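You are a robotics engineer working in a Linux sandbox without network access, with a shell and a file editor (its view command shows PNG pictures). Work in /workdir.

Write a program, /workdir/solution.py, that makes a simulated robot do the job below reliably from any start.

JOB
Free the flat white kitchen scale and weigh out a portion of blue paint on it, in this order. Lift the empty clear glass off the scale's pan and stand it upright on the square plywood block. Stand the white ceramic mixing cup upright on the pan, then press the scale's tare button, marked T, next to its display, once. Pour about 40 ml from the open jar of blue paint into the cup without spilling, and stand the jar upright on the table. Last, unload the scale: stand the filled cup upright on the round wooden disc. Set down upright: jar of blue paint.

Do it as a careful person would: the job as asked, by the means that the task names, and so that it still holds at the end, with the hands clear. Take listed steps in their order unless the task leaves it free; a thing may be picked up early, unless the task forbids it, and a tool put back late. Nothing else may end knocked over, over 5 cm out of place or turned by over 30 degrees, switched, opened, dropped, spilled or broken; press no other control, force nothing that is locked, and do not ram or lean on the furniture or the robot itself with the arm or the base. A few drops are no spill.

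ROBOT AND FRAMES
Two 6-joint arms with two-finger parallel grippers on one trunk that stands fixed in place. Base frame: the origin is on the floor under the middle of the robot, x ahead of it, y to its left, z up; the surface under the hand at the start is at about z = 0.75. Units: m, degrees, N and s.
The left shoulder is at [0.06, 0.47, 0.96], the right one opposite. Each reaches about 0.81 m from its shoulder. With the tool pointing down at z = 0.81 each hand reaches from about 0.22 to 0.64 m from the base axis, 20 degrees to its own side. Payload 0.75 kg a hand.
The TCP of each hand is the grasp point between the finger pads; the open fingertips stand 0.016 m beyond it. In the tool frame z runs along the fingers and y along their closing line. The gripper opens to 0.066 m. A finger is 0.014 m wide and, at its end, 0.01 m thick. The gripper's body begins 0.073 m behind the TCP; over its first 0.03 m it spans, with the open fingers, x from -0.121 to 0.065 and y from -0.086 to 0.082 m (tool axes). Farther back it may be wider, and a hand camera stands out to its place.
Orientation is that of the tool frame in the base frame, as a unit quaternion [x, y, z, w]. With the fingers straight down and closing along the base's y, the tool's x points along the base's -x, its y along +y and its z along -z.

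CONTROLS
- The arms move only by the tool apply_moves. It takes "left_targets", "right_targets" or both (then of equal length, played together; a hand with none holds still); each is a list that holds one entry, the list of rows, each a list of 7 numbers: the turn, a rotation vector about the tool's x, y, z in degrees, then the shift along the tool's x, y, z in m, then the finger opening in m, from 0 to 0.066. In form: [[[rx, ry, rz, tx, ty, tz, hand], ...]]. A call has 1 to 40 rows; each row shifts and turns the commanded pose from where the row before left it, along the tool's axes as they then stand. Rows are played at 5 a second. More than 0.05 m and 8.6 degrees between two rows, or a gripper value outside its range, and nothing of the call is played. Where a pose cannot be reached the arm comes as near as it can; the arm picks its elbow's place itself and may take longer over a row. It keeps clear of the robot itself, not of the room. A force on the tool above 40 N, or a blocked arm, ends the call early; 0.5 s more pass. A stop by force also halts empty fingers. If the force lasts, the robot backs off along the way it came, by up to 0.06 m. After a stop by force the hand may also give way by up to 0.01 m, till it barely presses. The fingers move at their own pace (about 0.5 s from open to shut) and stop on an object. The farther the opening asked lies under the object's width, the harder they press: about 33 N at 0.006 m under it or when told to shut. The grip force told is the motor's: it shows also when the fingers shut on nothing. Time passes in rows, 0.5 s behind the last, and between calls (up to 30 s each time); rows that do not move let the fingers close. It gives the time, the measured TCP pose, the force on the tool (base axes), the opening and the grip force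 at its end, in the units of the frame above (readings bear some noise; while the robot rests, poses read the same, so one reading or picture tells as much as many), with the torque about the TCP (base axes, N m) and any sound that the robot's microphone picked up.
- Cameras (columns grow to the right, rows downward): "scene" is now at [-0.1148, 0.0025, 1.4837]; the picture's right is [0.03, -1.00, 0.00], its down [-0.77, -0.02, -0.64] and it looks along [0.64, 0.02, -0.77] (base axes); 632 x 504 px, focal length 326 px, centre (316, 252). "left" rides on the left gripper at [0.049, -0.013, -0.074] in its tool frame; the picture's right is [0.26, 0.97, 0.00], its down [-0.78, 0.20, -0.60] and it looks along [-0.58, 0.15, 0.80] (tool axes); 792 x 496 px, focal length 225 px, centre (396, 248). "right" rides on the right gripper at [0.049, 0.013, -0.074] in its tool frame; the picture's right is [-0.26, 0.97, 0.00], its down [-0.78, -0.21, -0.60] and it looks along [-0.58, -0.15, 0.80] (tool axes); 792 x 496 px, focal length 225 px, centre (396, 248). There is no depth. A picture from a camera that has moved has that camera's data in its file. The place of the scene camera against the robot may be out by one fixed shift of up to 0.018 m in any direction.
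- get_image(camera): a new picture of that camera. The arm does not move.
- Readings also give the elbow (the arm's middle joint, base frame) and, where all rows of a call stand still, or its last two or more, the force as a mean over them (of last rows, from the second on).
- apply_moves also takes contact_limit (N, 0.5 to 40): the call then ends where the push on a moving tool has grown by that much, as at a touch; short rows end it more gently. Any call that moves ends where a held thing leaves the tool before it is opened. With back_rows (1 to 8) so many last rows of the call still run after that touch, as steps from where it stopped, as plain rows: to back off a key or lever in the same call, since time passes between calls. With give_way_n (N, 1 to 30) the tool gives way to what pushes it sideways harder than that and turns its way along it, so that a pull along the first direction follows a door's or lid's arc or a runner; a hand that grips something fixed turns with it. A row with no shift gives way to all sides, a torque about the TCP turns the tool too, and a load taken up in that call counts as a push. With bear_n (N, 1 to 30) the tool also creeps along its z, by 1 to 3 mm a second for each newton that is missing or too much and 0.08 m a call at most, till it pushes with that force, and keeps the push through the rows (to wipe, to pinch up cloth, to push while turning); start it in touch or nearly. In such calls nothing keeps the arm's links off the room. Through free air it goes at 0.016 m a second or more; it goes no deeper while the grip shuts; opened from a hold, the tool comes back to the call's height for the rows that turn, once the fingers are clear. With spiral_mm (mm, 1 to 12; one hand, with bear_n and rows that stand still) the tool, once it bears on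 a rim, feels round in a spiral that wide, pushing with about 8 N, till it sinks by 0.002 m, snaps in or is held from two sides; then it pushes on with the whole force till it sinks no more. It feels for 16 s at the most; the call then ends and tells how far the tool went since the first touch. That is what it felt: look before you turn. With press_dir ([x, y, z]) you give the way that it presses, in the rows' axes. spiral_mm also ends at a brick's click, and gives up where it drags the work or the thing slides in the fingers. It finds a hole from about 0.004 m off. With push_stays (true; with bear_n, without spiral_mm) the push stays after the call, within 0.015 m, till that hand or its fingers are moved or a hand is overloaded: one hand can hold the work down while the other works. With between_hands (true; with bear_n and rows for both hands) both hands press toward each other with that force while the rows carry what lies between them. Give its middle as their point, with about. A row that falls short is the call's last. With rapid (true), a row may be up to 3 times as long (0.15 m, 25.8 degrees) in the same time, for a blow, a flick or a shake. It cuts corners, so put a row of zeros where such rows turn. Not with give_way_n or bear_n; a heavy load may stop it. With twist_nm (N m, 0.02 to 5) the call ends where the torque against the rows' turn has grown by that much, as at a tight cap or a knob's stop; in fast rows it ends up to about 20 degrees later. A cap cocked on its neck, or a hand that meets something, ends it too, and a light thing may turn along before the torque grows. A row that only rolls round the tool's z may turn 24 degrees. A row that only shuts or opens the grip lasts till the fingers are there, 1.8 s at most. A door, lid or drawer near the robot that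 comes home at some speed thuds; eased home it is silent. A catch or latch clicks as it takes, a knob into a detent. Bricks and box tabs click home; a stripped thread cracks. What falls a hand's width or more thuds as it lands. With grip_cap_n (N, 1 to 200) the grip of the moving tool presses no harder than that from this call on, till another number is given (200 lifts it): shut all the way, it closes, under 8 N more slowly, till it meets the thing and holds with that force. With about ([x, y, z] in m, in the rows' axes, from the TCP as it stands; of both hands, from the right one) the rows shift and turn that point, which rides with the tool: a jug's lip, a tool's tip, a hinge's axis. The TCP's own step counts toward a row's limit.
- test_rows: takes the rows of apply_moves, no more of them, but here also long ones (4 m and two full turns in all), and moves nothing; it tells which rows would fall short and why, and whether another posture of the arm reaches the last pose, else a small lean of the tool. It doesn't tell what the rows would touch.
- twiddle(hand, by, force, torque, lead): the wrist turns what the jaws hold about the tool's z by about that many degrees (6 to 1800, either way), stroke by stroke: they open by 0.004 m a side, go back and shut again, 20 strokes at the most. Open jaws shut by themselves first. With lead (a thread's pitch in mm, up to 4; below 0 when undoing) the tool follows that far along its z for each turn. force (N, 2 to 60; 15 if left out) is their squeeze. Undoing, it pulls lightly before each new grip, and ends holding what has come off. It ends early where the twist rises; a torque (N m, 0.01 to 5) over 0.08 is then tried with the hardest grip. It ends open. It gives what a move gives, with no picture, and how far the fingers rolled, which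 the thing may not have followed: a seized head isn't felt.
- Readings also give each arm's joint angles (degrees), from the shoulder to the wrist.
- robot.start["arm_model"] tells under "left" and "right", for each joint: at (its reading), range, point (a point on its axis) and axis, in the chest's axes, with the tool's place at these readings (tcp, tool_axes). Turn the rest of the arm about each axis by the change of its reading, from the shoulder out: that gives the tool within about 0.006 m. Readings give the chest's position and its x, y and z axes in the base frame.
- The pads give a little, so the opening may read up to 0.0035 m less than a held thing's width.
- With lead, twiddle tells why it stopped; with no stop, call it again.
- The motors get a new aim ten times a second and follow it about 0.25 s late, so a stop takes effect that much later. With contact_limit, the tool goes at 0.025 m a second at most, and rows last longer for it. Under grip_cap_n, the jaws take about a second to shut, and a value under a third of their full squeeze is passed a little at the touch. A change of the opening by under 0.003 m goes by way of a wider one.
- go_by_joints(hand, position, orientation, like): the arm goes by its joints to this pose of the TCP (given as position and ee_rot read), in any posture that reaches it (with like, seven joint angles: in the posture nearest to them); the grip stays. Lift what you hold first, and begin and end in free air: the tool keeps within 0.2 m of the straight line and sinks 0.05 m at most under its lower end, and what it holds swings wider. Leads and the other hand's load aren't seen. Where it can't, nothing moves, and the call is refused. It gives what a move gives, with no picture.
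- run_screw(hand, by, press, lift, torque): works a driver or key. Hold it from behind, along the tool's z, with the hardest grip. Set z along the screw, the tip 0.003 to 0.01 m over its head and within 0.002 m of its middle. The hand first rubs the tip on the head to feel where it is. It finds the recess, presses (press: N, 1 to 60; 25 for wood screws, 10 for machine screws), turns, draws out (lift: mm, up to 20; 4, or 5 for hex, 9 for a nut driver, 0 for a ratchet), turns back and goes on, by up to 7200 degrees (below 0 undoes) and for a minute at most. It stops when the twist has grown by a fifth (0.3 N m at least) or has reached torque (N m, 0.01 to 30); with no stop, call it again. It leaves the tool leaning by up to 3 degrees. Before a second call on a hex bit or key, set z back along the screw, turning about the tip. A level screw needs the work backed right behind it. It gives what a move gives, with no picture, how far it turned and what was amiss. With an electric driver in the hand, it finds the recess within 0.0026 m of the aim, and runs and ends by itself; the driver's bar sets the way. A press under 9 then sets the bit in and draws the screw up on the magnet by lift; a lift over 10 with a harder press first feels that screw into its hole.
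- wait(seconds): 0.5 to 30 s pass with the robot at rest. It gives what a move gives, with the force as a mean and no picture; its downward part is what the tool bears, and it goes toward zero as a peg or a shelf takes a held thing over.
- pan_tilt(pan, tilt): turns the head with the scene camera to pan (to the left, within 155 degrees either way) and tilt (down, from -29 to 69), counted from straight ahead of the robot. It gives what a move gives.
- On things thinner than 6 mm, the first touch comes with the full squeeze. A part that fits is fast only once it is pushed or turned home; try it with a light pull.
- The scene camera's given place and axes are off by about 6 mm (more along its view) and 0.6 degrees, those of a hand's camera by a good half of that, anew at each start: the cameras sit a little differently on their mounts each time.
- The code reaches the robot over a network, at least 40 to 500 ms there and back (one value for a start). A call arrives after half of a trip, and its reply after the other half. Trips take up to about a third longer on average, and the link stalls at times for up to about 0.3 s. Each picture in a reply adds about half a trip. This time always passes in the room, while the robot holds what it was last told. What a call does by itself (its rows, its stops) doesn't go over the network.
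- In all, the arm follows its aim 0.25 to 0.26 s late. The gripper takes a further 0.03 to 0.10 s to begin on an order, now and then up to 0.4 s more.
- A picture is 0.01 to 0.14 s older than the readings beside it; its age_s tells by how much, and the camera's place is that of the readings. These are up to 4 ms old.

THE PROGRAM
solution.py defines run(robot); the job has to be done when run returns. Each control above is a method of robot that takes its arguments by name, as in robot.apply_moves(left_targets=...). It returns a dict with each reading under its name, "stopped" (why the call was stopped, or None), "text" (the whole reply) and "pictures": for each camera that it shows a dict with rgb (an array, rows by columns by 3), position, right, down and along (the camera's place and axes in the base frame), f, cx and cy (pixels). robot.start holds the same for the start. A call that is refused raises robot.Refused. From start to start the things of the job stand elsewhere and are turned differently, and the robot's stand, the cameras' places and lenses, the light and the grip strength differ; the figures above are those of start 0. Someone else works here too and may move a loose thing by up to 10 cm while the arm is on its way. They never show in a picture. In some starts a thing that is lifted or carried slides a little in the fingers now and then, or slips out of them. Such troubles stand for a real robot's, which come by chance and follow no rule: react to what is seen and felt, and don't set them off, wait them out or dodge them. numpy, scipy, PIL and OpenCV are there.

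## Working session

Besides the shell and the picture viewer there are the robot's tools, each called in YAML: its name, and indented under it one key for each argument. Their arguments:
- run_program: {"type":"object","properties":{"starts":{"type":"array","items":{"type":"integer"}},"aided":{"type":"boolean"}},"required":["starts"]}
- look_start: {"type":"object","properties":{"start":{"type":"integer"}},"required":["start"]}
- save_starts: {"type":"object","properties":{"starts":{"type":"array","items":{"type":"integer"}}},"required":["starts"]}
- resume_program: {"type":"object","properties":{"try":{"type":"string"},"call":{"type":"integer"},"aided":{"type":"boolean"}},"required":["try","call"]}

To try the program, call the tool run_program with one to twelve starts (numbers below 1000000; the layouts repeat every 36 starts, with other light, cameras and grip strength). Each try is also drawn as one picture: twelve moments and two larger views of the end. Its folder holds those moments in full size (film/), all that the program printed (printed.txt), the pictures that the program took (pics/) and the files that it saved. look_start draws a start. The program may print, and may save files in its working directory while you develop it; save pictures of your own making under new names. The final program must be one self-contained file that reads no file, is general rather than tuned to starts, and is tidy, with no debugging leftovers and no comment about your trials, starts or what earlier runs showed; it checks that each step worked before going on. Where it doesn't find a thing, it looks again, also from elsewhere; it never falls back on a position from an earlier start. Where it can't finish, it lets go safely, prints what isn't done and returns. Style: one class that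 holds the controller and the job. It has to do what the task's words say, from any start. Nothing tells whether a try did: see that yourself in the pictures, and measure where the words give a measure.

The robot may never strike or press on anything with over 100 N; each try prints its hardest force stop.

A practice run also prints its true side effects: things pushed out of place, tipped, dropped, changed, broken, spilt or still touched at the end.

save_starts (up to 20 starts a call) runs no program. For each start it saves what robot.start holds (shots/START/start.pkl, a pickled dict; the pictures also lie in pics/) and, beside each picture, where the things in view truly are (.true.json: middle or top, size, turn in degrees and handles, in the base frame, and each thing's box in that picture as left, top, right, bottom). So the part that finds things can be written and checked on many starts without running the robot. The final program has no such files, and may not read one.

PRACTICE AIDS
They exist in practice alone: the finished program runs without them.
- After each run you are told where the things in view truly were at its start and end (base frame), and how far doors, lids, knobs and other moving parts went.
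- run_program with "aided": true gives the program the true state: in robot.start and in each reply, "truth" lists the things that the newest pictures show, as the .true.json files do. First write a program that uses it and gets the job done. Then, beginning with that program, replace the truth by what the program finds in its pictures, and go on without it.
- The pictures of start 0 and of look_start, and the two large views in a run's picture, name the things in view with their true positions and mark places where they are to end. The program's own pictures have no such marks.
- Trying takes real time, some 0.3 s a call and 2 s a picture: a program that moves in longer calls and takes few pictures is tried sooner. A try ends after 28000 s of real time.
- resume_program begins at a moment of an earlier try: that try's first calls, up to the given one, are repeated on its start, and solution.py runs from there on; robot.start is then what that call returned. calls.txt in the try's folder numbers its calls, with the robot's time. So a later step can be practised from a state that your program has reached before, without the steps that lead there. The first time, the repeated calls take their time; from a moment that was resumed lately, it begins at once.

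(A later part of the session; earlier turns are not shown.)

```bash
cd /workdir; sed -n 1,420p job.py
```

```text
"""Frees the kitchen scale, tares it with the mixing cup and weighs out blue paint."""
from collections import Counter
from itertools import product
from types import SimpleNamespace

import cv2
import numpy as np
from scipy.ndimage import gaussian_filter, grey_closing, map_coordinates, maximum_filter
from scipy.spatial.distance import cdist
from scipy.spatial.transform import Rotation

PORTION_ML, PAINT_G_PER_ML = 40.0, 1.3
PORTION_G = PORTION_ML * PAINT_G_PER_ML
TABLE = 0.75
UP = np.array([0.0, 0.0, 1.0])
OPEN = 0.066

# The arms: shoulders, link lengths, the elbow's built-in bend and the joint ranges that are used.
SHOULDER = {"left": np.array([0.06, 0.47, 0.96]), "right": np.array([0.06, -0.47, 0.96])}
UPPER_ARM, FOREARM, HAND, BEND = 0.3059, 0.300, 0.1997, 11.3
JOINT_MIN = np.array([-120.0, -40.0, 29.0, -105.0, 10.0, -160.0])
JOINT_MAX = np.array([120.0, 67.5, 156.0, 105.0, 120.0, 160.0])
DECK_EDGE, DECK_TOP = 0.17, 0.85
# The robot keeps this hull round its fingers off its own deck (tool axes).
HULL = np.array([(np.interp(z, (-0.068, -0.05), (0.033, 0.02)), y, z)
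                 for y in (-0.065, 0.065) for z in np.linspace(-0.068, 0.016, 8)])
PARK = {"left": np.array([0.30, 0.55, 1.02]), "right": np.array([0.30, -0.50, 1.02])}
LEANS = (-15, 0, 10, 20, 30, 38, 45)
TILTS = (0, 25, 50, 75)

# Each thing as an upright prism: half sides of its core, rounding radius and height.
SHAPE = {
    "scale": (0.073, 0.098, 0.012, 0.018),
    "block": (0.050, 0.050, 0.0, 0.018),
    "disc": (0.0, 0.0, 0.050, 0.009),
    "jar": (0.0, 0.0, 0.0275, 0.062),
    "glass": (0.0, 0.0, 0.025, 0.058),
    "cup": (0.0, 0.0, 0.037, 0.053),
}
SUPPORTS = ("scale", "block", "disc")
ROOM = {"scale": 0.03, "block": 0.022, "disc": 0.018}
MOUTH = {"jar": 0.0243, "glass": 0.0239, "cup": 0.0335}
# The scale's parts, from the middle of its foot.
PAN = np.array([0.0, 0.018, 0.018])
BUTTON = np.array([0.055, -0.086, 0.021])
DISPLAY = np.array([0.0, -0.0862, 0.0185])
DISPLAY_HALF = (0.0298, 0.0117)

# How a thing is held: the TCP's height over its foot and distance from its axis, the wall's slope,
# the opening for the approach and the range of openings that mean a hold. The cup is wider than
# the gripper, so its wall is pinched, and once it is filled only above the paint.
GRIP = {
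    "glass": dict(height=0.032, aside=0.0, slope=0.0, opening=OPEN, hold=(0.040, 0.054)),
    "jar": dict(height=0.038, aside=0.0, slope=0.0, opening=OPEN, hold=(0.047, 0.058)),
    "cup": dict(height=0.037, aside=0.032, slope=9.0, opening=0.036, hold=(0.001, 0.010)),
    "filled cup": dict(height=0.048, aside=0.034, slope=9.0, opening=0.036, hold=(0.001, 0.010)),
}

# The display's digits, row by row, as ink from 0 to 9.
GLYPHS = {
    "0": "00234210 03788840 17844882 39700693 49600594 49600594 49600594 39600693 18833881 04878830 00245300",
    "1": "00245200 03799400 16799400 03159300 00059300 00069300 00069300 00069300 01279511 26788764 14333331",
    "2": "01455220 16999861 29954893 14300793 00003981 00038940 00488400 04972000 39952222 59977884 23333442",
    "3": "00354410 15999961 38844993 13201793 00036961 00179930 00035772 13100694 49722794 27988971 01355410",
    "4": "00003430 00027950 00168950 00466850 03733850 16502850 58414962 68768985 23335972 00003850 00001310",
    "5": "03434331 17876651 18831110 29821100 29966751 27754893 02100595 02000595 37512793 16878850 01444300",
    "6": "00243410 02787861 07852551 29610100 39745520 49965872 49710694 39600595 28831794 03777961 00245410",
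    "7": "14444451 38878994 13324882 00004850 00028720 00069500 00398100 00595000 00793000 01782000 00220000",
    "8": "01355420 16988872 29933894 29701793 16855871 05878860 28722684 59500596 49612794 16877861 01344310",
    "9": "01232210 15766750 39832771 59600683 49601794 27855894 03554794 00100682 14523871 04778730 00344200",
    " ": "0000 0000 0000 0000 0000 0000 0000 0000 0000 0000 0000",
}


def turn(axis, degrees):
    """Rotation matrix about the x (0), y (1) or z (2) axis."""
    c, s = np.cos(np.radians(degrees)), np.sin(np.radians(degrees))
    i, j = (axis + 1) % 3, (axis + 2) % 3
    matrix = np.eye(3)
    matrix[i, i], matrix[i, j], matrix[j, i], matrix[j, j] = c, -s, s, c
    return matrix


def from_vector(degrees):
    return Rotation.from_rotvec(degrees, degrees=True).as_matrix()


def to_vector(matrix):
    return Rotation.from_matrix(matrix).as_rotvec(degrees=True)


def attitude(heading, lean, slope=0.0):
    """Tool axes pointing down, leant forward along the heading and sloped to its left."""
    return turn(2, heading) @ turn(0, slope) @ turn(1, -lean) @ np.diag([-1.0, 1.0, -1.0])


def ring(count):
    angles = np.arange(count) * 2 * np.pi / count
    return np.stack([np.cos(angles), np.sin(angles), np.zeros(count)], axis=1)


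def rectangle(half_x, half_y, count):
    """Points along a rectangle's sides, and the outward direction at each."""
    outward = np.repeat(ring(4), count, axis=0)
    along = np.tile(np.linspace(-0.8, 0.8, count), 4)[:, None] * np.cross(UP, outward)
    return (outward + along) * [half_x, half_y, 0.0], outward


def grid(xs, ys, step, z=TABLE):
    return np.stack(np.meshgrid(np.arange(*xs, step), np.arange(*ys, step), [z]), -1).reshape(-1, 3)


def project(camera, points):
    local = (points - camera["position"]) @ camera["axes"]
    return local[..., :2] / np.maximum(local[..., 2:], 1e-3) * camera["f"] + camera["centre"]


def sample(image, pixels, order=1, outside=0.0):
    return map_coordinates(image, [pixels[..., 1] - 0.5, pixels[..., 0] - 0.5], order=order, cval=outside)


class PaintWeigher:
    """Controller and job.

    A Kalman filter holds the places of the things together with the errors of the cameras and of
    the joint readings; outlines matched in each picture update it. Poses are pairs of a position
    and a rotation matrix, and are true poses unless they are called readings or commands.
    """

    def __init__(self, robot):
        self.robot = robot
        self.reply = robot.start
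        self.command = {hand: self.reading(hand) for hand in SHOULDER}
        self.lag = {hand: np.array([[0.15, 0.4, 0.5, 0.1, 0.0, 0.2], [-0.15, -1.6, -0.2, -0.3, -0.4, -0.2]])
                    for hand in SHOULDER}
        self.opening = dict.fromkeys(SHOULDER, OPEN)
        self.parked = dict.fromkeys(SHOULDER, False)
        self.mount = {hand: np.zeros(3) for hand in SHOULDER}
        self.lens = {}
        self.oriented = set()
        self.floor = {}
        self.upright = set()
        self.overview = None
        self.pressed = False
        self.poured = 0
        self.held = None
        self.troubles = Counter()
        self.spread = {name: [0.03, 0.03, 10.0] for name in SHAPE}
        self.spread["scene"] = [0.010] * 3 + [0.6] * 3
        for hand in SHOULDER:
            self.spread[hand + " joints"] = [1.2, 0.8, 0.8, 3.0, 3.0, 4.0]
            self.spread[hand + " camera"] = [0.0005] * 3 + [0.3] * 3
            self.spread[hand + " play"] = [0.0015] * 3 + [0.5] * 3
        ends = np.cumsum([len(spread) for spread in self.spread.values()])
        self.at = {key: slice(end - len(self.spread[key]), end) for key, end in zip(self.spread, ends)}
        self.state = np.zeros(ends[-1])
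        self.covariance = np.diag(np.concatenate(list(self.spread.values())) ** 2)

    # ---- Kinematics ----

    @staticmethod
    def joints(hand, pose):
        """Joint angles for a pose, elbow up; a pose too far away gives the stretched arm."""
        wrist = pose[0] - HAND * pose[1][:, 2] - SHOULDER[hand]
        span = min(np.linalg.norm(wrist), UPPER_ARM + FOREARM - 1e-6)
        waist = np.degrees(np.arctan2(wrist[1], wrist[0]))
        slant = np.degrees(np.arctan2(np.hypot(*wrist[:2]), wrist[2]))
        upper = slant - np.degrees(np.arccos((UPPER_ARM**2 + span**2 - FOREARM**2) / (2 * UPPER_ARM * span)))
        fore = slant + np.degrees(np.arccos((FOREARM**2 + span**2 - UPPER_ARM**2) / (2 * FOREARM * span)))
        m = (turn(2, waist) @ turn(1, fore)).T @ pose[1]
        twist = np.arctan2(m[1, 2], m[0, 2]), np.arccos(np.clip(m[2, 2], -1, 1)), np.arctan2(m[2, 1], -m[2, 0])
        return np.array([waist, upper - BEND, fore - upper + BEND, *np.degrees(twist)])

    @staticmethod
    def forward(hand, q):
        upper, fore = turn(2, q[0]) @ turn(1, q[1] + BEND), turn(2, q[0]) @ turn(1, q[1] + q[2])
        tool = fore @ turn(2, q[3]) @ turn(1, q[4]) @ turn(2, q[5])
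        return SHOULDER[hand] + UPPER_ARM * upper[:, 2] + FOREARM * fore[:, 2] + HAND * tool[:, 2], tool

    def reading(self, hand):
        return np.array(self.reply[hand + "_position"]), Rotation.from_quat(self.reply[hand + "_ee_rot"]).as_matrix()

    def corrected(self, hand, pose, state, sign=1):
        """The true pose for a reading, or with sign -1 the reading for a true pose."""
        q, play = self.joints(hand, pose), sign * state[self.at[hand + " play"]]
        position, axes = self.forward(hand, q + sign * state[self.at[hand + " joints"]])
        return pose[0] + position - self.forward(hand, q)[0] + play[:3], from_vector(play[3:]) @ axes

    def pose(self, hand):
        return self.corrected(hand, self.reading(hand), self.state)

    def leeway(self, hand, pose):
        """Degrees left to the nearest end of a joint's range; negative where the pose can't be taken."""
        q = self.joints(hand, pose) - self.state[self.at[hand + " joints"]]
        return min((q - JOINT_MIN).min(), (JOINT_MAX - q).min())

    @staticmethod
    def bearing(hand, point):
        return np.degrees(np.arctan2(point[1] - SHOULDER[hand][1], point[0] - SHOULDER[hand][0]))

    def between(self, hand, start, end, fractions):
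        """Poses on an arc round the shoulder, which keeps what is held upright, or else by the joints."""
        if not self.held and np.linalg.norm(end[0] - start[0]) > 0.15:
            first, last = self.joints(hand, start), self.joints(hand, end)
            return [self.forward(hand, first + t * (last - first)) for t in fractions]
        swing = self.bearing(hand, end[0]) - self.bearing(hand, start[0])
        first, last = start[0] - SHOULDER[hand], turn(2, -swing) @ (end[0] - SHOULDER[hand])
        twist = to_vector(turn(2, -swing) @ end[1] @ start[1].T)
        return [(SHOULDER[hand] + turn(2, t * swing) @ (first + t * (last - first)),
                 turn(2, t * swing) @ from_vector(t * twist) @ start[1]) for t in fractions]

    # ---- The map ----

    def place(self, name, local=(0.0, 0.0, 0.0)):
        """Base coordinates of points given from the middle of a thing's foot."""
        x, y, yaw = self.state[self.at[name]]
        return np.asarray(local) @ turn(2, yaw).T + [x, y, self.floor[name]]

    def seat(self, support):
        """Where a thing is to stand on a support."""
        return self.place(support, PAN if support == "scale" else SHAPE[support][3] * UP)

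    def margin(self, name, points):
        """Level distance of points from a thing's side, negative within it."""
        local = (points - self.place(name)) @ turn(2, self.state[self.at[name]][2])
        beyond = np.abs(local[..., :2]) - SHAPE[name][:2]
        return np.linalg.norm(np.maximum(beyond, 0), axis=-1) + np.minimum(beyond.max(axis=-1), 0) - SHAPE[name][2]

    def ground(self, points):
        """Height of the surface that a vessel would stand on at each point."""
        height = np.full(points.shape[:-1], TABLE)
        for name in SUPPORTS:
            if name in self.floor:
                height[self.margin(name, points) < 0] = TABLE + SHAPE[name][3]
        return height

    def loosen(self, key, kept=0.0):
        """Lets the filter forget a part of its state, all but the share that is kept."""
        part = self.at[key]
        self.state[part] *= kept
        self.covariance[part] *= kept
        self.covariance[:, part] *= kept
        self.covariance[part, part] += (1 - kept**2) * np.diag(np.square(self.spread[key]))

    def enter(self, name, spot):
        """Puts a thing on the map anew at x, y and yaw."""
        self.loosen(name)
        self.upright.discard(name)
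        self.state[self.at[name]] = spot
        self.floor[name] = TABLE if name in SUPPORTS else float(self.ground(np.array([spot]))[0])

    def clearance(self, points, ignore=()):
        """Least distance of points from the deck and from the things on the map."""
        gaps = [(points[..., 0] - DECK_EDGE, points[..., 2] - DECK_TOP)]
        gaps += [(self.margin(name, points), points[..., 2] - floor - SHAPE[name][3])
                 for name, floor in self.floor.items() if name not in ignore]
        return min((np.hypot(np.maximum(a, 0), np.maximum(b, 0)) + np.minimum(np.maximum(a, b), 0)).min()
                   for a, b in gaps)

    @staticmethod
    def gripper(pose, opening):
        """Points on the gripper's body and fingers."""
        body = list(product(np.linspace(-0.121, 0.065, 10), np.linspace(-0.086, 0.086, 9), (-0.073, -0.103)))
        fingers = [(0.0, side * (opening / 2 + out), z) for side in (-1, 1)
                   for out, z in ((0.006, 0.016), (0.016, -0.005), (0.026, -0.025), (0.04, -0.045))]
        return np.array(body + fingers) @ pose[1].T + pose[0]

    def load(self, pose):
        """Points round the foot and the rim of the held thing, with the tool at this pose."""
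        _, _, radius, height = SHAPE[self.held["name"]]
        local = np.vstack([radius * ring(12), radius * ring(12) + height * UP])
        return (local @ self.held["axes"].T + self.held["foot"]) @ pose[1].T + pose[0]

    # ---- Seeing ----

    def view(self, name):
        """A new picture, with the channels in which outlines are sought."""
        picture = self.robot.get_image(camera=name)["pictures"][name]
        return self.prepare(name, picture)

    def prepare(self, name, picture):
        rgb = gaussian_filter(picture["rgb"].astype(np.float32), (0.6, 0.6, 0))
        log = np.log(rgb + 8)
        view = dict(name=name, rgb=rgb, f=picture["f"], centre=np.array([picture["cx"], picture["cy"]]),
                    position=np.array(picture["position"]),
                    axes=np.array([picture["right"], picture["down"], picture["along"]]).T,
                    red=log[..., 0], wood=log[..., 2] - log[..., 0], line=log[..., 1],
                    shade=np.maximum(log.mean(axis=2), log[..., 2] - 0.15))
        bright = rgb.max(axis=2)
        size = 5 if name == "scene" else 11
        dark = cv2.morphologyEx((bright < 0.4 * np.percentile(bright, 85)).astype(np.uint8), cv2.MORPH_OPEN,
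                                np.ones((size, size), np.uint8))
        labels = cv2.connectedComponents(dark)[1]
        outer = np.concatenate([labels[0], labels[-1], labels[:, 0], labels[:, -1]])
        hidden = np.isin(labels, outer[outer > 0]).astype(np.uint8)
        hidden[[0, -1]] = hidden[:, [0, -1]] = 1
        view["robot"] = cv2.dilate(hidden, np.ones((size, size), np.uint8))
        if name in SHOULDER:
            view["reading"] = self.reading(name)
        if self.held and self.held["name"] != "glass":
            outline = project(self.camera(view, self.state), self.load(self.pose(self.held["hand"])))
            cv2.fillConvexPoly(hidden, cv2.convexHull(np.clip(outline, -5000, 5000).astype(np.int32)), 1)
        view["hidden"] = cv2.dilate(hidden, np.ones((size, size), np.uint8))
        slope = cv2.morphologyEx(view["line"], cv2.MORPH_GRADIENT, np.ones((3, 3)))
        view["rough"] = np.uint8(slope > 0.15) & (1 - view["hidden"])
        table = project(self.camera(view, self.state), grid((0.2, 0.7), (-0.3, 0.45), 0.01))
        table = table[sample(view["hidden"], table, 0, 1) == 0].astype(int)
        white = np.percentile(rgb[table[:, 1], table[:, 0]], 75, axis=0) if len(table) else 255
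        view["tint"] = np.moveaxis(rgb / white, 2, 0)
        return view

    def camera(self, view, state):
        """The camera of a picture, corrected by the errors in the state."""
        name, position, axes = view["name"], view["position"], view["axes"]
        if name == "scene":
            error = state[self.at["scene"]]
            return dict(view, position=position + error[:3], axes=from_vector(error[3:]) @ axes)
        error = state[self.at[name + " camera"]]
        read, true = view["reading"], self.corrected(name, view["reading"], state)
        mount = read[1].T @ (position - read[0]) + self.mount[name] + error[:3]
        return dict(view, position=true[0] + true[1] @ mount, axes=true[1] @ from_vector(error[3:]) @ read[1].T @ axes)

    @staticmethod
    def outlines(name, eye):
        """A thing's outlines as a camera sees them.

        Each has points, outward directions, the height of the side below them, a channel, the contrast
        that counts as clear (negative where the inside is the brighter) and the width of its edge.
        """
        half_x, half_y, radius, height = SHAPE[name]

        def outline(points, outward, channel, contrast, side=0.0, width=0.001):
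            return SimpleNamespace(points=points, outward=outward, channel=channel, contrast=contrast,
                                   side=side, width=width)

        if name == "scale":
            sides, outward = rectangle(*DISPLAY_HALF, 8)
            return [outline(sides + DISPLAY, outward, "red", 0.10),
                    outline(0.008 * ring(12) + BUTTON, ring(12), "red", 0.25, side=0.003)]
        if name == "block":
            sides, outward = rectangle(half_x, half_y, 8)
            return [outline(sides + height * UP, outward, "wood", 0.12, side=height)]
        if name == "disc":
            return [outline(radius * ring(32) + height * UP, ring(32), "wood", 0.10, side=height)]
        mouth = MOUTH[name] * ring(32) + height * UP
        if name == "cup":
            rim = outline(radius * ring(32) + (height - 0.0015) * UP, ring(32), "red", -0.03)
            return [outline(mouth, ring(32), "shade", 0.10, width=0.003)] + [rim] * (eye != "scene")
        return [outline(mouth, ring(32), *(("red", 0.20) if name == "jar" else ("line", 0.10)))]

    @staticmethod
    def lay_out(camera, outline, feet, yaw):
        """An outline's silhouette for each foot: its points, their pixels, the outward normals and edge widths."""
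        points, outward = outline.points @ turn(2, yaw).T + feet[..., None, :], outline.outward @ turn(2, yaw).T
        points[..., 2] -= outline.side * (((camera["position"] - points) * outward).sum(axis=-1) > 0)
        pixels = project(camera, points)
        tangent = project(camera, points + 1e-3 * np.cross(UP, outward)) - pixels
        normals = tangent[..., ::-1] * [-1, 1] / (np.linalg.norm(tangent, axis=-1, keepdims=True) + 1e-9)
        widths = outline.width * camera["f"] / np.linalg.norm(points - camera["position"], axis=-1)
        return points, pixels, normals, widths

    @staticmethod
    def response(view, channel, pixels, normals, width=1.0):
        """How much darker the inside of an edge is than its outside, or a line than both its sides."""
        image = view[channel]
        if channel == "line":
            sides = [sample(image, pixels + side * (width + 1.5) * normals) for side in (-1, 1)]
            return np.minimum(*sides) - sample(image, pixels)
        return sample(image, pixels + width * normals) - sample(image, pixels - width * normals)

    def match(self, camera, name, feet, yaw, share):
        """For each foot, how well the thing's outlines fit the picture, up to 1 where a share of them shows."""
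        scores = []
        for outline in self.outlines(name, camera["name"]):
            _, pixels, normals, widths = self.lay_out(camera, outline, feet, yaw)
            shown = sample(camera["hidden"], pixels, 0, 1) == 0
            strength = self.response(camera, outline.channel, pixels, normals, np.maximum(1.3, widths)[..., None])
            total = (np.clip(strength / outline.contrast, -0.5, 1.2) * shown).sum(axis=-1)
            scores.append(total / np.maximum(shown.sum(axis=-1), share * shown.shape[-1]))
        return np.mean(scores, axis=0) / 1.2

    @staticmethod
    def likely(camera, name, feet):
        """Which feet show the thing's colours; for the scale they stand for its button's foot."""
        red, green, blue = camera["tint"]
        wood, paint, dark = red > 1.07 * blue, blue > 2.1 * green, blue < 0.3
        grey = (blue < 0.9) & (red > 0.6 * blue) & ~wood & ~dark

        def share(mask, radius, height=SHAPE[name][3]):
            pixels = project(camera, feet[:, None] + radius * np.vstack([0.8 * ring(8), 0.35 * ring(4)]) + height * UP)
            shown = sample(camera["hidden"], pixels, 0, 1) == 0
            return (sample(mask.astype(np.uint8), pixels, 0) * shown).sum(axis=1) / np.maximum(shown.sum(axis=1), 2)

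        if name == "scale":
            return (share(red < 0.7, 0.006, BUTTON[2]) > 0.4) & (share(red > 0.7, 0.045) > 0.55)
        if name in SUPPORTS:
            return share(wood, 0.055) > 0.5
        if name == "glass":
            return share(red < 0.5, MOUTH[name]) < 0.3
        painted, plain = share(paint, MOUTH[name]), share(grey, MOUTH[name])
        if name == "jar":
            return (painted > 0.15) & (plain > 0.05)
        return (plain > 0.3) & (painted + plain > 0.55)

    def grain(self, camera, point):
        """The spacing of trial places that suits a camera's distance from a point."""
        return max(1.2 * (point - camera["position"]) @ camera["axes"][:, 2] / camera["f"], 0.001)

    def calm(self, camera, name, feet, yaw):
        """For each foot, how free of edges the picture is round the thing, and within it if it is the cup."""
        spread = (0.009, 0.014) if name == "scale" else (-0.022, -0.011, 0.02, 0.03) if name == "cup" else (0.02, 0.03)
        points = np.vstack([outline.points + distance * outline.outward
                            for outline in self.outlines(name, "scene") for distance in spread])
        return 1 - sample(camera["rough"], project(camera, points @ turn(2, yaw).T + feet[:, None]), 0).mean(axis=1)

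    def best(self, camera, name, feet, yaws, pivot, wary=False):
        """The best fit of a thing with a pivot point over one of these feet: score, and x, y and yaw."""
        fits = [(0.0, None)]
        for yaw in yaws if len(feet) else []:
            turned = feet - turn(2, yaw) @ (pivot * [1, 1, 0])
```

```bash
cd /workdir; sed -n 420,800p job.py
```

```text
            turned = feet - turn(2, yaw) @ (pivot * [1, 1, 0])
            scores = self.match(camera, name, turned, yaw, 0.9 if wary else 0.7)
            if wary:
                scores *= np.minimum(self.calm(camera, name, turned, yaw) / 0.85, 1.05) ** 2
                scores *= np.interp(feet[:, 0], (0.5, 0.7), (1.0, 0.75))
            fits.append((scores.max(), np.r_[turned[scores.argmax(), :2], yaw]))
        return max(fits, key=lambda fit: fit[0])

    def track(self, camera, name, gate):
        """The best fit of a thing near its place on the map."""
        pivot = DISPLAY if name == "scale" else np.zeros(3)
        middle, yaw = self.place(name, pivot * [1, 1, 0]), self.state[self.at[name]][2]
        feet = middle + grid((-gate, gate), (-gate, gate), self.grain(camera, middle + SHAPE[name][3] * UP), 0.0)
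        if name in ("block", "disc"):
            feet = feet[self.likely(camera, name, feet)]
        return self.best(camera, name, feet, yaw + np.arange(-2, 3) * gate * 90 if SHAPE[name][0] else [0.0], pivot)

    def search(self, camera, name, seen, anywhere):
        """The best fit of a thing round its last place, else anywhere in reach, apart from those seen."""
        areas = [((0.16, 0.80), (-0.42, 0.60))]
        if name in self.floor or (name == "glass" and "scale" in self.floor):
            x, y, _ = self.place(name) if name in self.floor else self.seat("scale")
            areas = [((x - size, x + size), (y - size, y + size)) for size in (0.04, 0.14)] + areas
        for xs, ys in areas if anywhere else areas[:1]:
            middle = np.array([np.mean(xs), np.mean(ys), TABLE])
            feet = grid(xs, ys, max(0.7 * self.grain(camera, middle), np.ptp(ys) / 450))
            if name not in SUPPORTS:
                feet[:, 2] = self.ground(feet)
            feet = feet[sample(camera["hidden"], project(camera, feet + SHAPE[name][3] * UP), 0, 1) == 0]
            for other in seen:
                if (other in SUPPORTS) == (name in SUPPORTS):
                    feet = feet[self.margin(other, feet) > max(0.015, SHAPE[name][2] - 0.008)]
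            yaws = {"scale": range(-180, 180, 3), "block": range(0, 90, 4)}.get(name, [0])
            fit = self.best(camera, name, feet[self.likely(camera, name, feet)], yaws, BUTTON * (name == "scale"), True)
            if fit[0] > (0.4 if name == "glass" and np.ptp(xs) < 0.1 else 0.55):
                return fit[1]
        return None

    def measure(self, camera, name, spot, reach):
        """Edge points of a thing within some pixels of its outlines at x, y and yaw."""
        foot, offsets, found = np.array([*spot[:2], self.floor[name]]), np.arange(-reach, reach + 0.1, 0.2), []
        for outline in self.outlines(name, camera["name"]):
            points, pixels, normals, widths = self.lay_out(camera, outline, foot, spot[2])
            line = pixels[:, None] + offsets[:, None] * normals[:, None]
            strength = self.response(camera, outline.channel, line, normals[:, None], max(1.0, 0.4 * widths.mean()))
            peak = (strength / outline.contrast).argmax(axis=1)
            pixels = line[np.arange(len(line)), peak]
            good = ((strength / outline.contrast).max(axis=1) > 0.4) & (peak > 0) & (peak < len(offsets) - 1)
            good &= sample(camera["hidden"], pixels, 0, 1) == 0
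            noise = np.hypot(0.8, 0.7 * widths)
            found.append(np.c_[(points - foot) @ turn(2, spot[2]), pixels, normals / noise[:, None]][good])
        return np.vstack(found)

    def fuse(self, view, spots, state):
        """State and covariance after a picture. A thing that disagrees with the rest counts as moved."""
        keys = ["scene"] if view["name"] == "scene" else [view["name"] + s for s in (" joints", " camera", " play")]
        active = np.r_[tuple(self.at[key] for key in keys + list(spots))]
        nudge = 1e-3 * np.concatenate(list(self.spread.values()))
        moved, state = dict.fromkeys(spots, 0.006), state.copy()
        for step, reach in enumerate((4.0, 4.0, 3.0, 2.0, 2.0, 2.0)):
            if step != 1:
                camera = self.camera(view, state)
                edges = {name: self.measure(camera, name, spot if step == 0 else state[self.at[name]], reach)
                         for name, spot in spots.items()}

            def misfit(x):
                camera, parts = self.camera(view, x), []
                for name, edge in edges.items():
                    spot = x[self.at[name]]
                    points = edge[:, :3] @ turn(2, spot[2]).T + [*spot[:2], self.floor[name]]
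                    parts.append(((project(camera, points) - edge[:, 3:5]) * edge[:, 5:]).sum(axis=1))
                return np.concatenate(parts)

            residual = misfit(state)
            jacobian = np.zeros((len(residual), len(state)))
            for i in active:
                jacobian[:, i] = (misfit(state + nudge * (np.arange(len(state)) == i)) - residual) / nudge[i]
            drift = np.zeros(len(state))
            for name in spots:
                drift[self.at[name]] = (moved[name] * np.array([1, 1, 500])) ** 2
            prior = np.linalg.inv(self.covariance + np.diag(drift))
            weights = np.ones(len(residual))
            for _ in range(4):
                covariance = np.linalg.inv(prior + (jacobian.T * weights) @ jacobian)
                change = covariance @ (prior @ (self.state - state) - (jacobian.T * weights) @ residual)
                weights = 1 / (1 + (2 * (residual + jacobian @ change)) ** 2)
            state += change
            shift = drift * (prior @ (state - self.state))
            moved = {name: np.hypot(0.0005, np.linalg.norm(shift[self.at[name]] / [1, 1, 500])) for name in spots}
        return state, covariance

    def look(self, eye, wanted=(), anywhere=False):
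        """Updates the map from a new picture, searching for wanted things that are not in their places."""
        view, state, covariance = self.view(eye), self.state, self.covariance
        for gate in (0.018,) if eye in self.oriented else (0.045, 0.018):
            camera = self.camera(view, state)
            near = [name for name in self.floor
                    if eye == "scene" or np.linalg.norm(self.place(name) - camera["position"]) < 0.43]
            fits = {name: self.track(camera, name, gate) for name in near if name != "glass" or gate < 0.03}
            spots = {name: spot for name, (score, spot) in fits.items() if score > 0.5}
            if spots:
                state, covariance = self.fuse(view, spots, state)
        self.state, self.covariance = state, covariance
        camera, found = self.camera(view, state), {}
        for name in SHAPE:
            lost = name in wanted and name not in spots
            spot = self.search(camera, name, [*spots, *found], anywhere) if lost else None
            if spot is not None:
                self.enter(name, spot)
                found[name] = spot
        if found:
            self.state, self.covariance = self.fuse(view, found, self.state)
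        view["seen"] = {*spots, *found}
        if len(view["seen"]) > 1:
            self.oriented.add(eye)
        if eye == "scene":
            self.overview = view
        else:
            self.upright |= view["seen"]
        return view

    def wall(self, slides):
        """The pattern of edges up the held thing's wall in a new picture, had it slid down by each of these lengths."""
        held, view = self.held, self.view(self.held["hand"])
        name, lens = held["name"], self.lens[held["hand"]]
        _, _, radius, height = SHAPE[name]
        depths = np.arange(-0.002, height + 0.003, 0.001)[:, None, None]
        points = (radius - 0.001 - np.tan(np.radians(GRIP[name]["slope"])) * depths) * ring(60) + (height - depths) * UP
        facing = (((lens["position"] - held["foot"]) @ held["axes"] - points) * ring(60)).sum(axis=-1) > 0.01
        visible = {"glass": True, "jar": facing, "cup": ~facing | (depths[..., 0] < 0.006)}[name]
        pixels = project(lens, (points - slides[:, None, None, None] * UP) @ held["axes"].T + held["foot"])
        edges = np.tanh(np.gradient(sample(view["line"], pixels), axis=1) / 0.08)
        pattern = (edges * visible * (sample(view["robot"], pixels, 0, 1) == 0)).reshape(len(slides), -1)
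        pattern -= pattern.mean(axis=1, keepdims=True)
        return pattern / (np.linalg.norm(pattern, axis=1, keepdims=True) + 1e-6)

    def has_slid(self):
        """Whether the held thing is no longer seen where it sat in the fingers when they closed."""
        slides = np.arange(-0.004, 0.036, 0.001)
        likeness = self.wall(slides) @ self.held["pattern"]
        return likeness.max() < 0.16 or slides[likeness.argmax()] > 0.0095

    def read_display(self, view):
        """The grams that the scale shows in a picture, or None where it can't be read."""
        if "scale" not in view["seen"]:
            return None
        face = grid((-0.029, 0.0292), (-0.00725, 0.012), 0.0005, 0.0).reshape(39, 117, 3)[::-1]
        shade = sample(view["rgb"][..., 1], project(self.camera(view, self.state), self.place("scale", DISPLAY + face)))
        ink = grey_closing(shade, (13, 13)) - shade
        ink /= gaussian_filter(maximum_filter(ink, (39, 17)) + 10, 4)
        glyphs = {sign: np.array([list(row) for row in rows.split()], np.float32) for sign, rows in GLYPHS.items()}
        scores = []
        for grams in range(200):
            text = np.hstack([glyphs[sign] for sign in f"{grams} "])
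            text = cv2.resize(np.pad(text, ((0, 0), ((28 - text.shape[1]) // 2, 0))), None, fx=3, fy=3)
            scores.append(cv2.matchTemplate(ink[:, :text.shape[1] + 9], text, cv2.TM_CCOEFF_NORMED).max())
        second, first = np.sort(scores)[-2:]
        return int(np.argmax(scores)) if first > 0.82 and first - second > 0.015 else None

    def fit_mount(self, hand, view):
        """Finds the hand camera's true place on the gripper from the outlines of the open fingertips."""
        position, axes = view["reading"]
        camera = dict(view, position=axes.T @ (view["position"] - position), axes=axes.T @ view["axes"])
        corners = np.array([[0.011, 0.0087, 0.002], [0.009, 0.0, 0.016], [-0.0014, 0.0, 0.016], [-0.0034, 0.0, 0.002]])
        corners[:, 1] += self.reply[hand + "_width"] / 2
        along = np.repeat(np.diff(corners, axis=0), 6, axis=0)
        points = np.repeat(corners[:3], 6, axis=0) + np.tile(np.linspace(0.2, 0.8, 6), 3)[:, None] * along
        points, along = np.vstack([points, points * [1, -1, 1]]), np.vstack([along, along * [-1, 1, -1]])
        camera["bright"] = view["rgb"].max(axis=2)
        shifts = 0.001 * np.array(list(product(range(-10, 11), repeat=3)))
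        shift = np.zeros(3)
        for width, scale in ((2.0, 1.0), (1.0, 0.12)):
            trials = shift + scale * shifts
            pixels = project(camera, points - trials[:, None])
            tangent = project(camera, points - shift + 1e-3 * along) - project(camera, points - shift)
            normals = tangent[:, ::-1] * [-1, 1] / np.linalg.norm(tangent, axis=1, keepdims=True)
            shift = trials[self.response(camera, "bright", pixels, normals, width).sum(axis=1).argmax()]
        self.mount[hand] = shift
        self.lens[hand] = {key: camera[key] for key in ("axes", "f", "centre")}
        self.lens[hand]["position"] = camera["position"] + shift

    # ---- Moving ----

    def play(self, hand, commands):
        """Sends commanded poses as rows; a call that ends early or falls short is a trouble."""
        rows = np.array([[*to_vector(a[1].T @ b[1]), *(a[1].T @ (b[0] - a[0])), self.opening[hand]]
                         for a, b in zip([self.command[hand], *commands], commands)])
        way = np.linalg.norm(rows[:, :3], axis=1).sum() / 60 + np.linalg.norm(rows[:, 3:6], axis=1).sum() / 0.3
        self.loosen(hand + " play", np.exp(-way))
        self.command[hand], self.parked[hand] = commands[-1], False
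        for first in range(0, len(rows), 40):
            self.reply = self.robot.apply_moves(**{hand + "_targets": [rows[first:first + 40].tolist()]})
            if self.reply["stopped"] or "out of reach" in self.reply["text"]:
                self.command[hand] = self.reading(hand)
                raise RuntimeError(f"the {hand} hand was stopped ({self.reply['stopped'] or 'out of reach'})")
        if self.held and not self.holds():
            raise RuntimeError(f"the {self.held['name']} has left the fingers")

    def move(self, hand, pose, pace=0.5, arch=0.0):
        """Goes to a pose, easing in and out. Each joint's command leads by the lag last seen in that direction."""
        start, goal, lag = self.reading(hand), self.corrected(hand, pose, self.state, -1), self.lag[hand]

        def path(fractions):
            return [(position + arch * np.sin(np.pi * t) * UP, axes)
                    for (position, axes), t in zip(self.between(hand, start, goal, fractions), fractions)]

        def led(lead, way):
            ahead, behind = np.maximum(lag[0] - lead, 0), np.minimum(lag[1] - lead, 0)
            return lead + 0.9 * ((way > 0.02) * ahead + (way < -0.02) * behind)

        probe = path(np.linspace(0, 1, 9))
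        ways = np.diff([self.joints(hand, step) for step in probe], axis=0)
        lead = self.joints(hand, self.command[hand]) - self.joints(hand, start)
        first = led(np.clip(lead, lag[1] - 0.7, lag[0] + 0.7), ways[0])
        last = led(first, ways[-1])
        need = max(max(np.linalg.norm(b[0] - a[0]) / 0.028, np.linalg.norm(to_vector(a[1].T @ b[1])) / 5.0)
                   for a, b in zip(probe, probe[1:]))
        times = np.linspace(0, 1, int(np.ceil(8 * need / pace)) + 2)[1:]
        fractions = times**2 * (3 - 2 * times)
        self.play(hand, [self.forward(hand, self.joints(hand, step) + first + t * (last - first))
                         for step, t in zip(path(fractions), fractions)])
        lead = self.joints(hand, self.command[hand]) - self.joints(hand, self.reading(hand))
        lag += 0.5 * (lead - lag) * [ways[-1] > 0.1, ways[-1] < -0.1]

    def settle(self, hand, pose, tolerance):
        """Moves till the hand is within a level and an upright tolerance of a pose."""
        for _ in range(5):
            self.move(hand, pose, 0.4)
            miss = self.pose(hand)[0] - pose[0]
            if np.hypot(*miss[:2]) < tolerance[0] and abs(miss[2]) < tolerance[1]:
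                return
        if np.linalg.norm(miss) > 0.008:
            raise RuntimeError(f"the {hand} hand does not get to its place")

    def set_fingers(self, hand, opening):
        if opening != self.opening[hand]:
            self.opening[hand] = opening
            self.play(hand, [self.command[hand]] * 2)

    def holds(self):
        """Whether the fingers are as far apart as the held thing is thick."""
        low, high = GRIP[self.held["name"]]["hold"]
        return low < self.reply[self.held["hand"] + "_width"] < high

    def body(self, hand, pose):
        """Points on a gripper and on what it holds."""
        points = self.gripper(pose, self.opening[hand])
        return np.vstack([points, self.load(pose)]) if self.held and self.held["hand"] == hand else points

    def travel(self, hand, goal, alone=True):
        """Goes from one free pose to another, over whatever stands between them."""
        if alone:
            self.park("left" if hand == "right" else "right")
        fractions = np.linspace(0.1, 0.9, 13)
        way = np.array([self.body(hand, pose) for pose in self.between(hand, self.pose(hand), goal, fractions)])
        for arch in np.arange(0, 0.07, 0.015):
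            if self.clearance(way + arch * np.sin(np.pi * fractions)[:, None, None] * UP) > 0.035:
                break
        self.move(hand, goal, 0.6 if self.held and self.held["hand"] == hand else 1.0, arch)

    def park(self, hand):
        """Takes a hand out of the way and out of the head camera's view, or with a load back to where it took it."""
        if not self.parked[hand]:
            empty = PARK[hand], attitude(self.bearing(hand, PARK[hand]), 0)
            self.travel(hand, self.held["hover"] if self.held and self.held["hand"] == hand else empty, alone=False)
            self.parked[hand] = True

    def clear_away(self):
        """Parks both hands; the right one first, as it may stand in the left one's way."""
        self.park("right")
        self.park("left")

    def lookout(self, hand, axes, point, distance):
        """The pose with these axes that has a point in the clear part of the hand camera's picture."""
        return point - axes @ (self.lens[hand]["position"] * [1, 0, 1] + distance * np.array([-0.05, 0, 1])), axes

    @staticmethod
    def backed(pose, distance):
        """A pose drawn back, half along the fingers and half straight up."""
        way = UP - pose[1][:, 2]
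        return pose[0] + distance * way / np.linalg.norm(way), pose[1]

    def feel_down(self, hand, pose, push, depth, early=0.0):
        """Lowers the hand onto a pose in small steps, till it stalls and presses with about this force.

        The force counts from what friction alone showed while the hand still ran freely. The steps
        begin higher where the touch may come early.
        """
        self.settle(hand, (pose[0] + (0.036 + early) * UP, pose[1]), (0.003, 0.008))
        self.move(hand, (pose[0] + (0.019 + early) * UP, pose[1]))
        free, stalled = [6.0], 0
        for _ in range(40):
            before, force = self.pose(hand)[0], self.reply[hand + "_ft_force"][2]
            height = before[2] - pose[0][2]
            needed = max(free[-2:]) + push + 3 * (stalled == 1) + 4 * (height > 0.009 + early)
            if force > 17 or (stalled and force > needed):
                return
            if not stalled:
                free.append(force if 2.5 < force < 8 else 6.0)
            if height < -depth:
                break
            astray = (pose[0] - before) * [1, 1, 0]
            drop = 0.005 if height > 0.010 + early or force < 0 else 0.003
            step = 0.5 * astray * (np.linalg.norm(astray) > 0.0015 and not stalled) - drop * UP
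            self.play(hand, [(self.command[hand][0] + step, self.command[hand][1])] * 3)
            stalled = stalled + 1 if before[2] - self.pose(hand)[0][2] < 0.5 * drop else 0
        raise RuntimeError("nothing was felt where it should be")

    def lift_off(self, hand):
        """Raises a hand by the shoulder alone, so that the fingertips don't drag what they press on."""
        q = self.joints(hand, self.command[hand])
        self.play(hand, [self.forward(hand, q - [0, lift, 0, 0, 0, 0]) for lift in np.linspace(1.5, 7.5, 5)])

    # ---- Planning ----

    def grasp(self, name, foot, heading, lean, side):
        """The pose in which a hand holds a thing that stands at this foot."""
        grip = GRIP["filled cup" if name == "cup" and self.poured else name]
        position = foot + grip["height"] * UP + side * grip["aside"] * turn(2, heading)[:, 1]
        return position, attitude(heading, lean, -side * grip["slope"])

    def hover(self, hand, foot, axes):
        """Where a hand stands to look at a thing before it takes it, or at its place before it sets it down."""
        return self.lookout(hand, axes, foot + 0.035 * UP, 0.20)

    def strain(self, hand, poses, gap=1.0):
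        """A cost that grows as poses near the ends of the joints' ranges and as a gap to other things closes.

        A nearly straight elbow costs more, since there the joints' friction reads as a large force.
        """
        leeway = min(self.leeway(hand, pose) for pose in poses)
        gap = min(gap, self.clearance(HULL @ poses[0][1].T + poses[0][0], ignore=SHAPE) - 0.006)
        if leeway < 1 or gap < 0.004:
            return np.inf
        return 4 / leeway + 0.01 / (gap - 0.003) + 0.02 * max(0.0, 52 - self.joints(hand, poses[0])[2])

    def stances(self, name, foot):
        """For each grip (hand, lean and side), the cost and heading of its best way to a thing at this foot.

        A grip costs more if it has gone wrong before, or if it leans and hangs the cup before the camera.
        """
        stances = {}
        for grip in product(SHOULDER, LEANS, (1, -1) if GRIP[name]["aside"] else (1,)):
            hand, lean, side = grip
            options = [(np.inf, None)]
            for offset in range(-60, 61, 12) if np.linalg.norm((foot - SHOULDER[hand])[:2]) < 0.78 else []:
                heading = self.bearing(hand, foot) + offset
                pose = self.grasp(name, foot, heading, lean, side)
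                poses = [pose, self.backed(pose, 0.055), self.hover(hand, foot, pose[1])]
                if self.strain(hand, poses) < np.inf:
                    gap = self.clearance(self.gripper(pose, GRIP[name]["opening"]), ignore=[name])
                    skew = abs(lean) + abs(offset - (30 if (name, hand) == ("jar", "left") else 0))
                    options.append((self.strain(hand, poses, gap) + 0.006 * skew, heading))
            cost, heading = min(options, key=lambda option: option[0])
            blind = name == "cup" and lean > 20 and side * self.lens[hand]["position"][1] < 0
            stances[grip] = cost + 0.3 * self.troubles[name, grip] + 0.15 * blind, heading
        return stances

    def vacant(self, name, spots):
        """The spots that lie on bare table, well clear of the other things."""
        radius, camera = SHAPE[name][2], self.camera(self.overview, self.state)
        patch = project(camera, spots[:, None] + (radius + 0.02) * np.vstack([ring(16), 0.6 * ring(8)]))
        bare = sample(camera["tint"][0], patch).min(axis=1) > 0.5
        bare &= sample(camera["rough"], patch, 0).mean(axis=1) < 0.1
        gaps = np.min([self.margin(other, spots) for other in self.floor if other != name], axis=0)
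        return spots[bare & (gaps > radius + 0.03)]

    def plan(self, name, goal, wanted=None):
        """The next carry toward a goal: grip, heading to take the thing, and place and heading to set it down.

        Where no one grip serves both ends well, the thing is set down on the table in between.
        """
        here = {self.held["grip"]: (0.0, None)} if self.held else self.stances(name, self.place(name))
        there = wanted or self.stances(name, goal)

        def carry(start, end):
            return min(((start[grip][0] + end.get(grip, (np.inf,))[0], grip) for grip in start))

        cost, grip = carry(here, there)
        routes = [(cost, (grip, here[grip][1], goal, there.get(grip, (np.inf, None))[1]))]
        if cost < 3.3 or (self.held and cost < np.inf):
```

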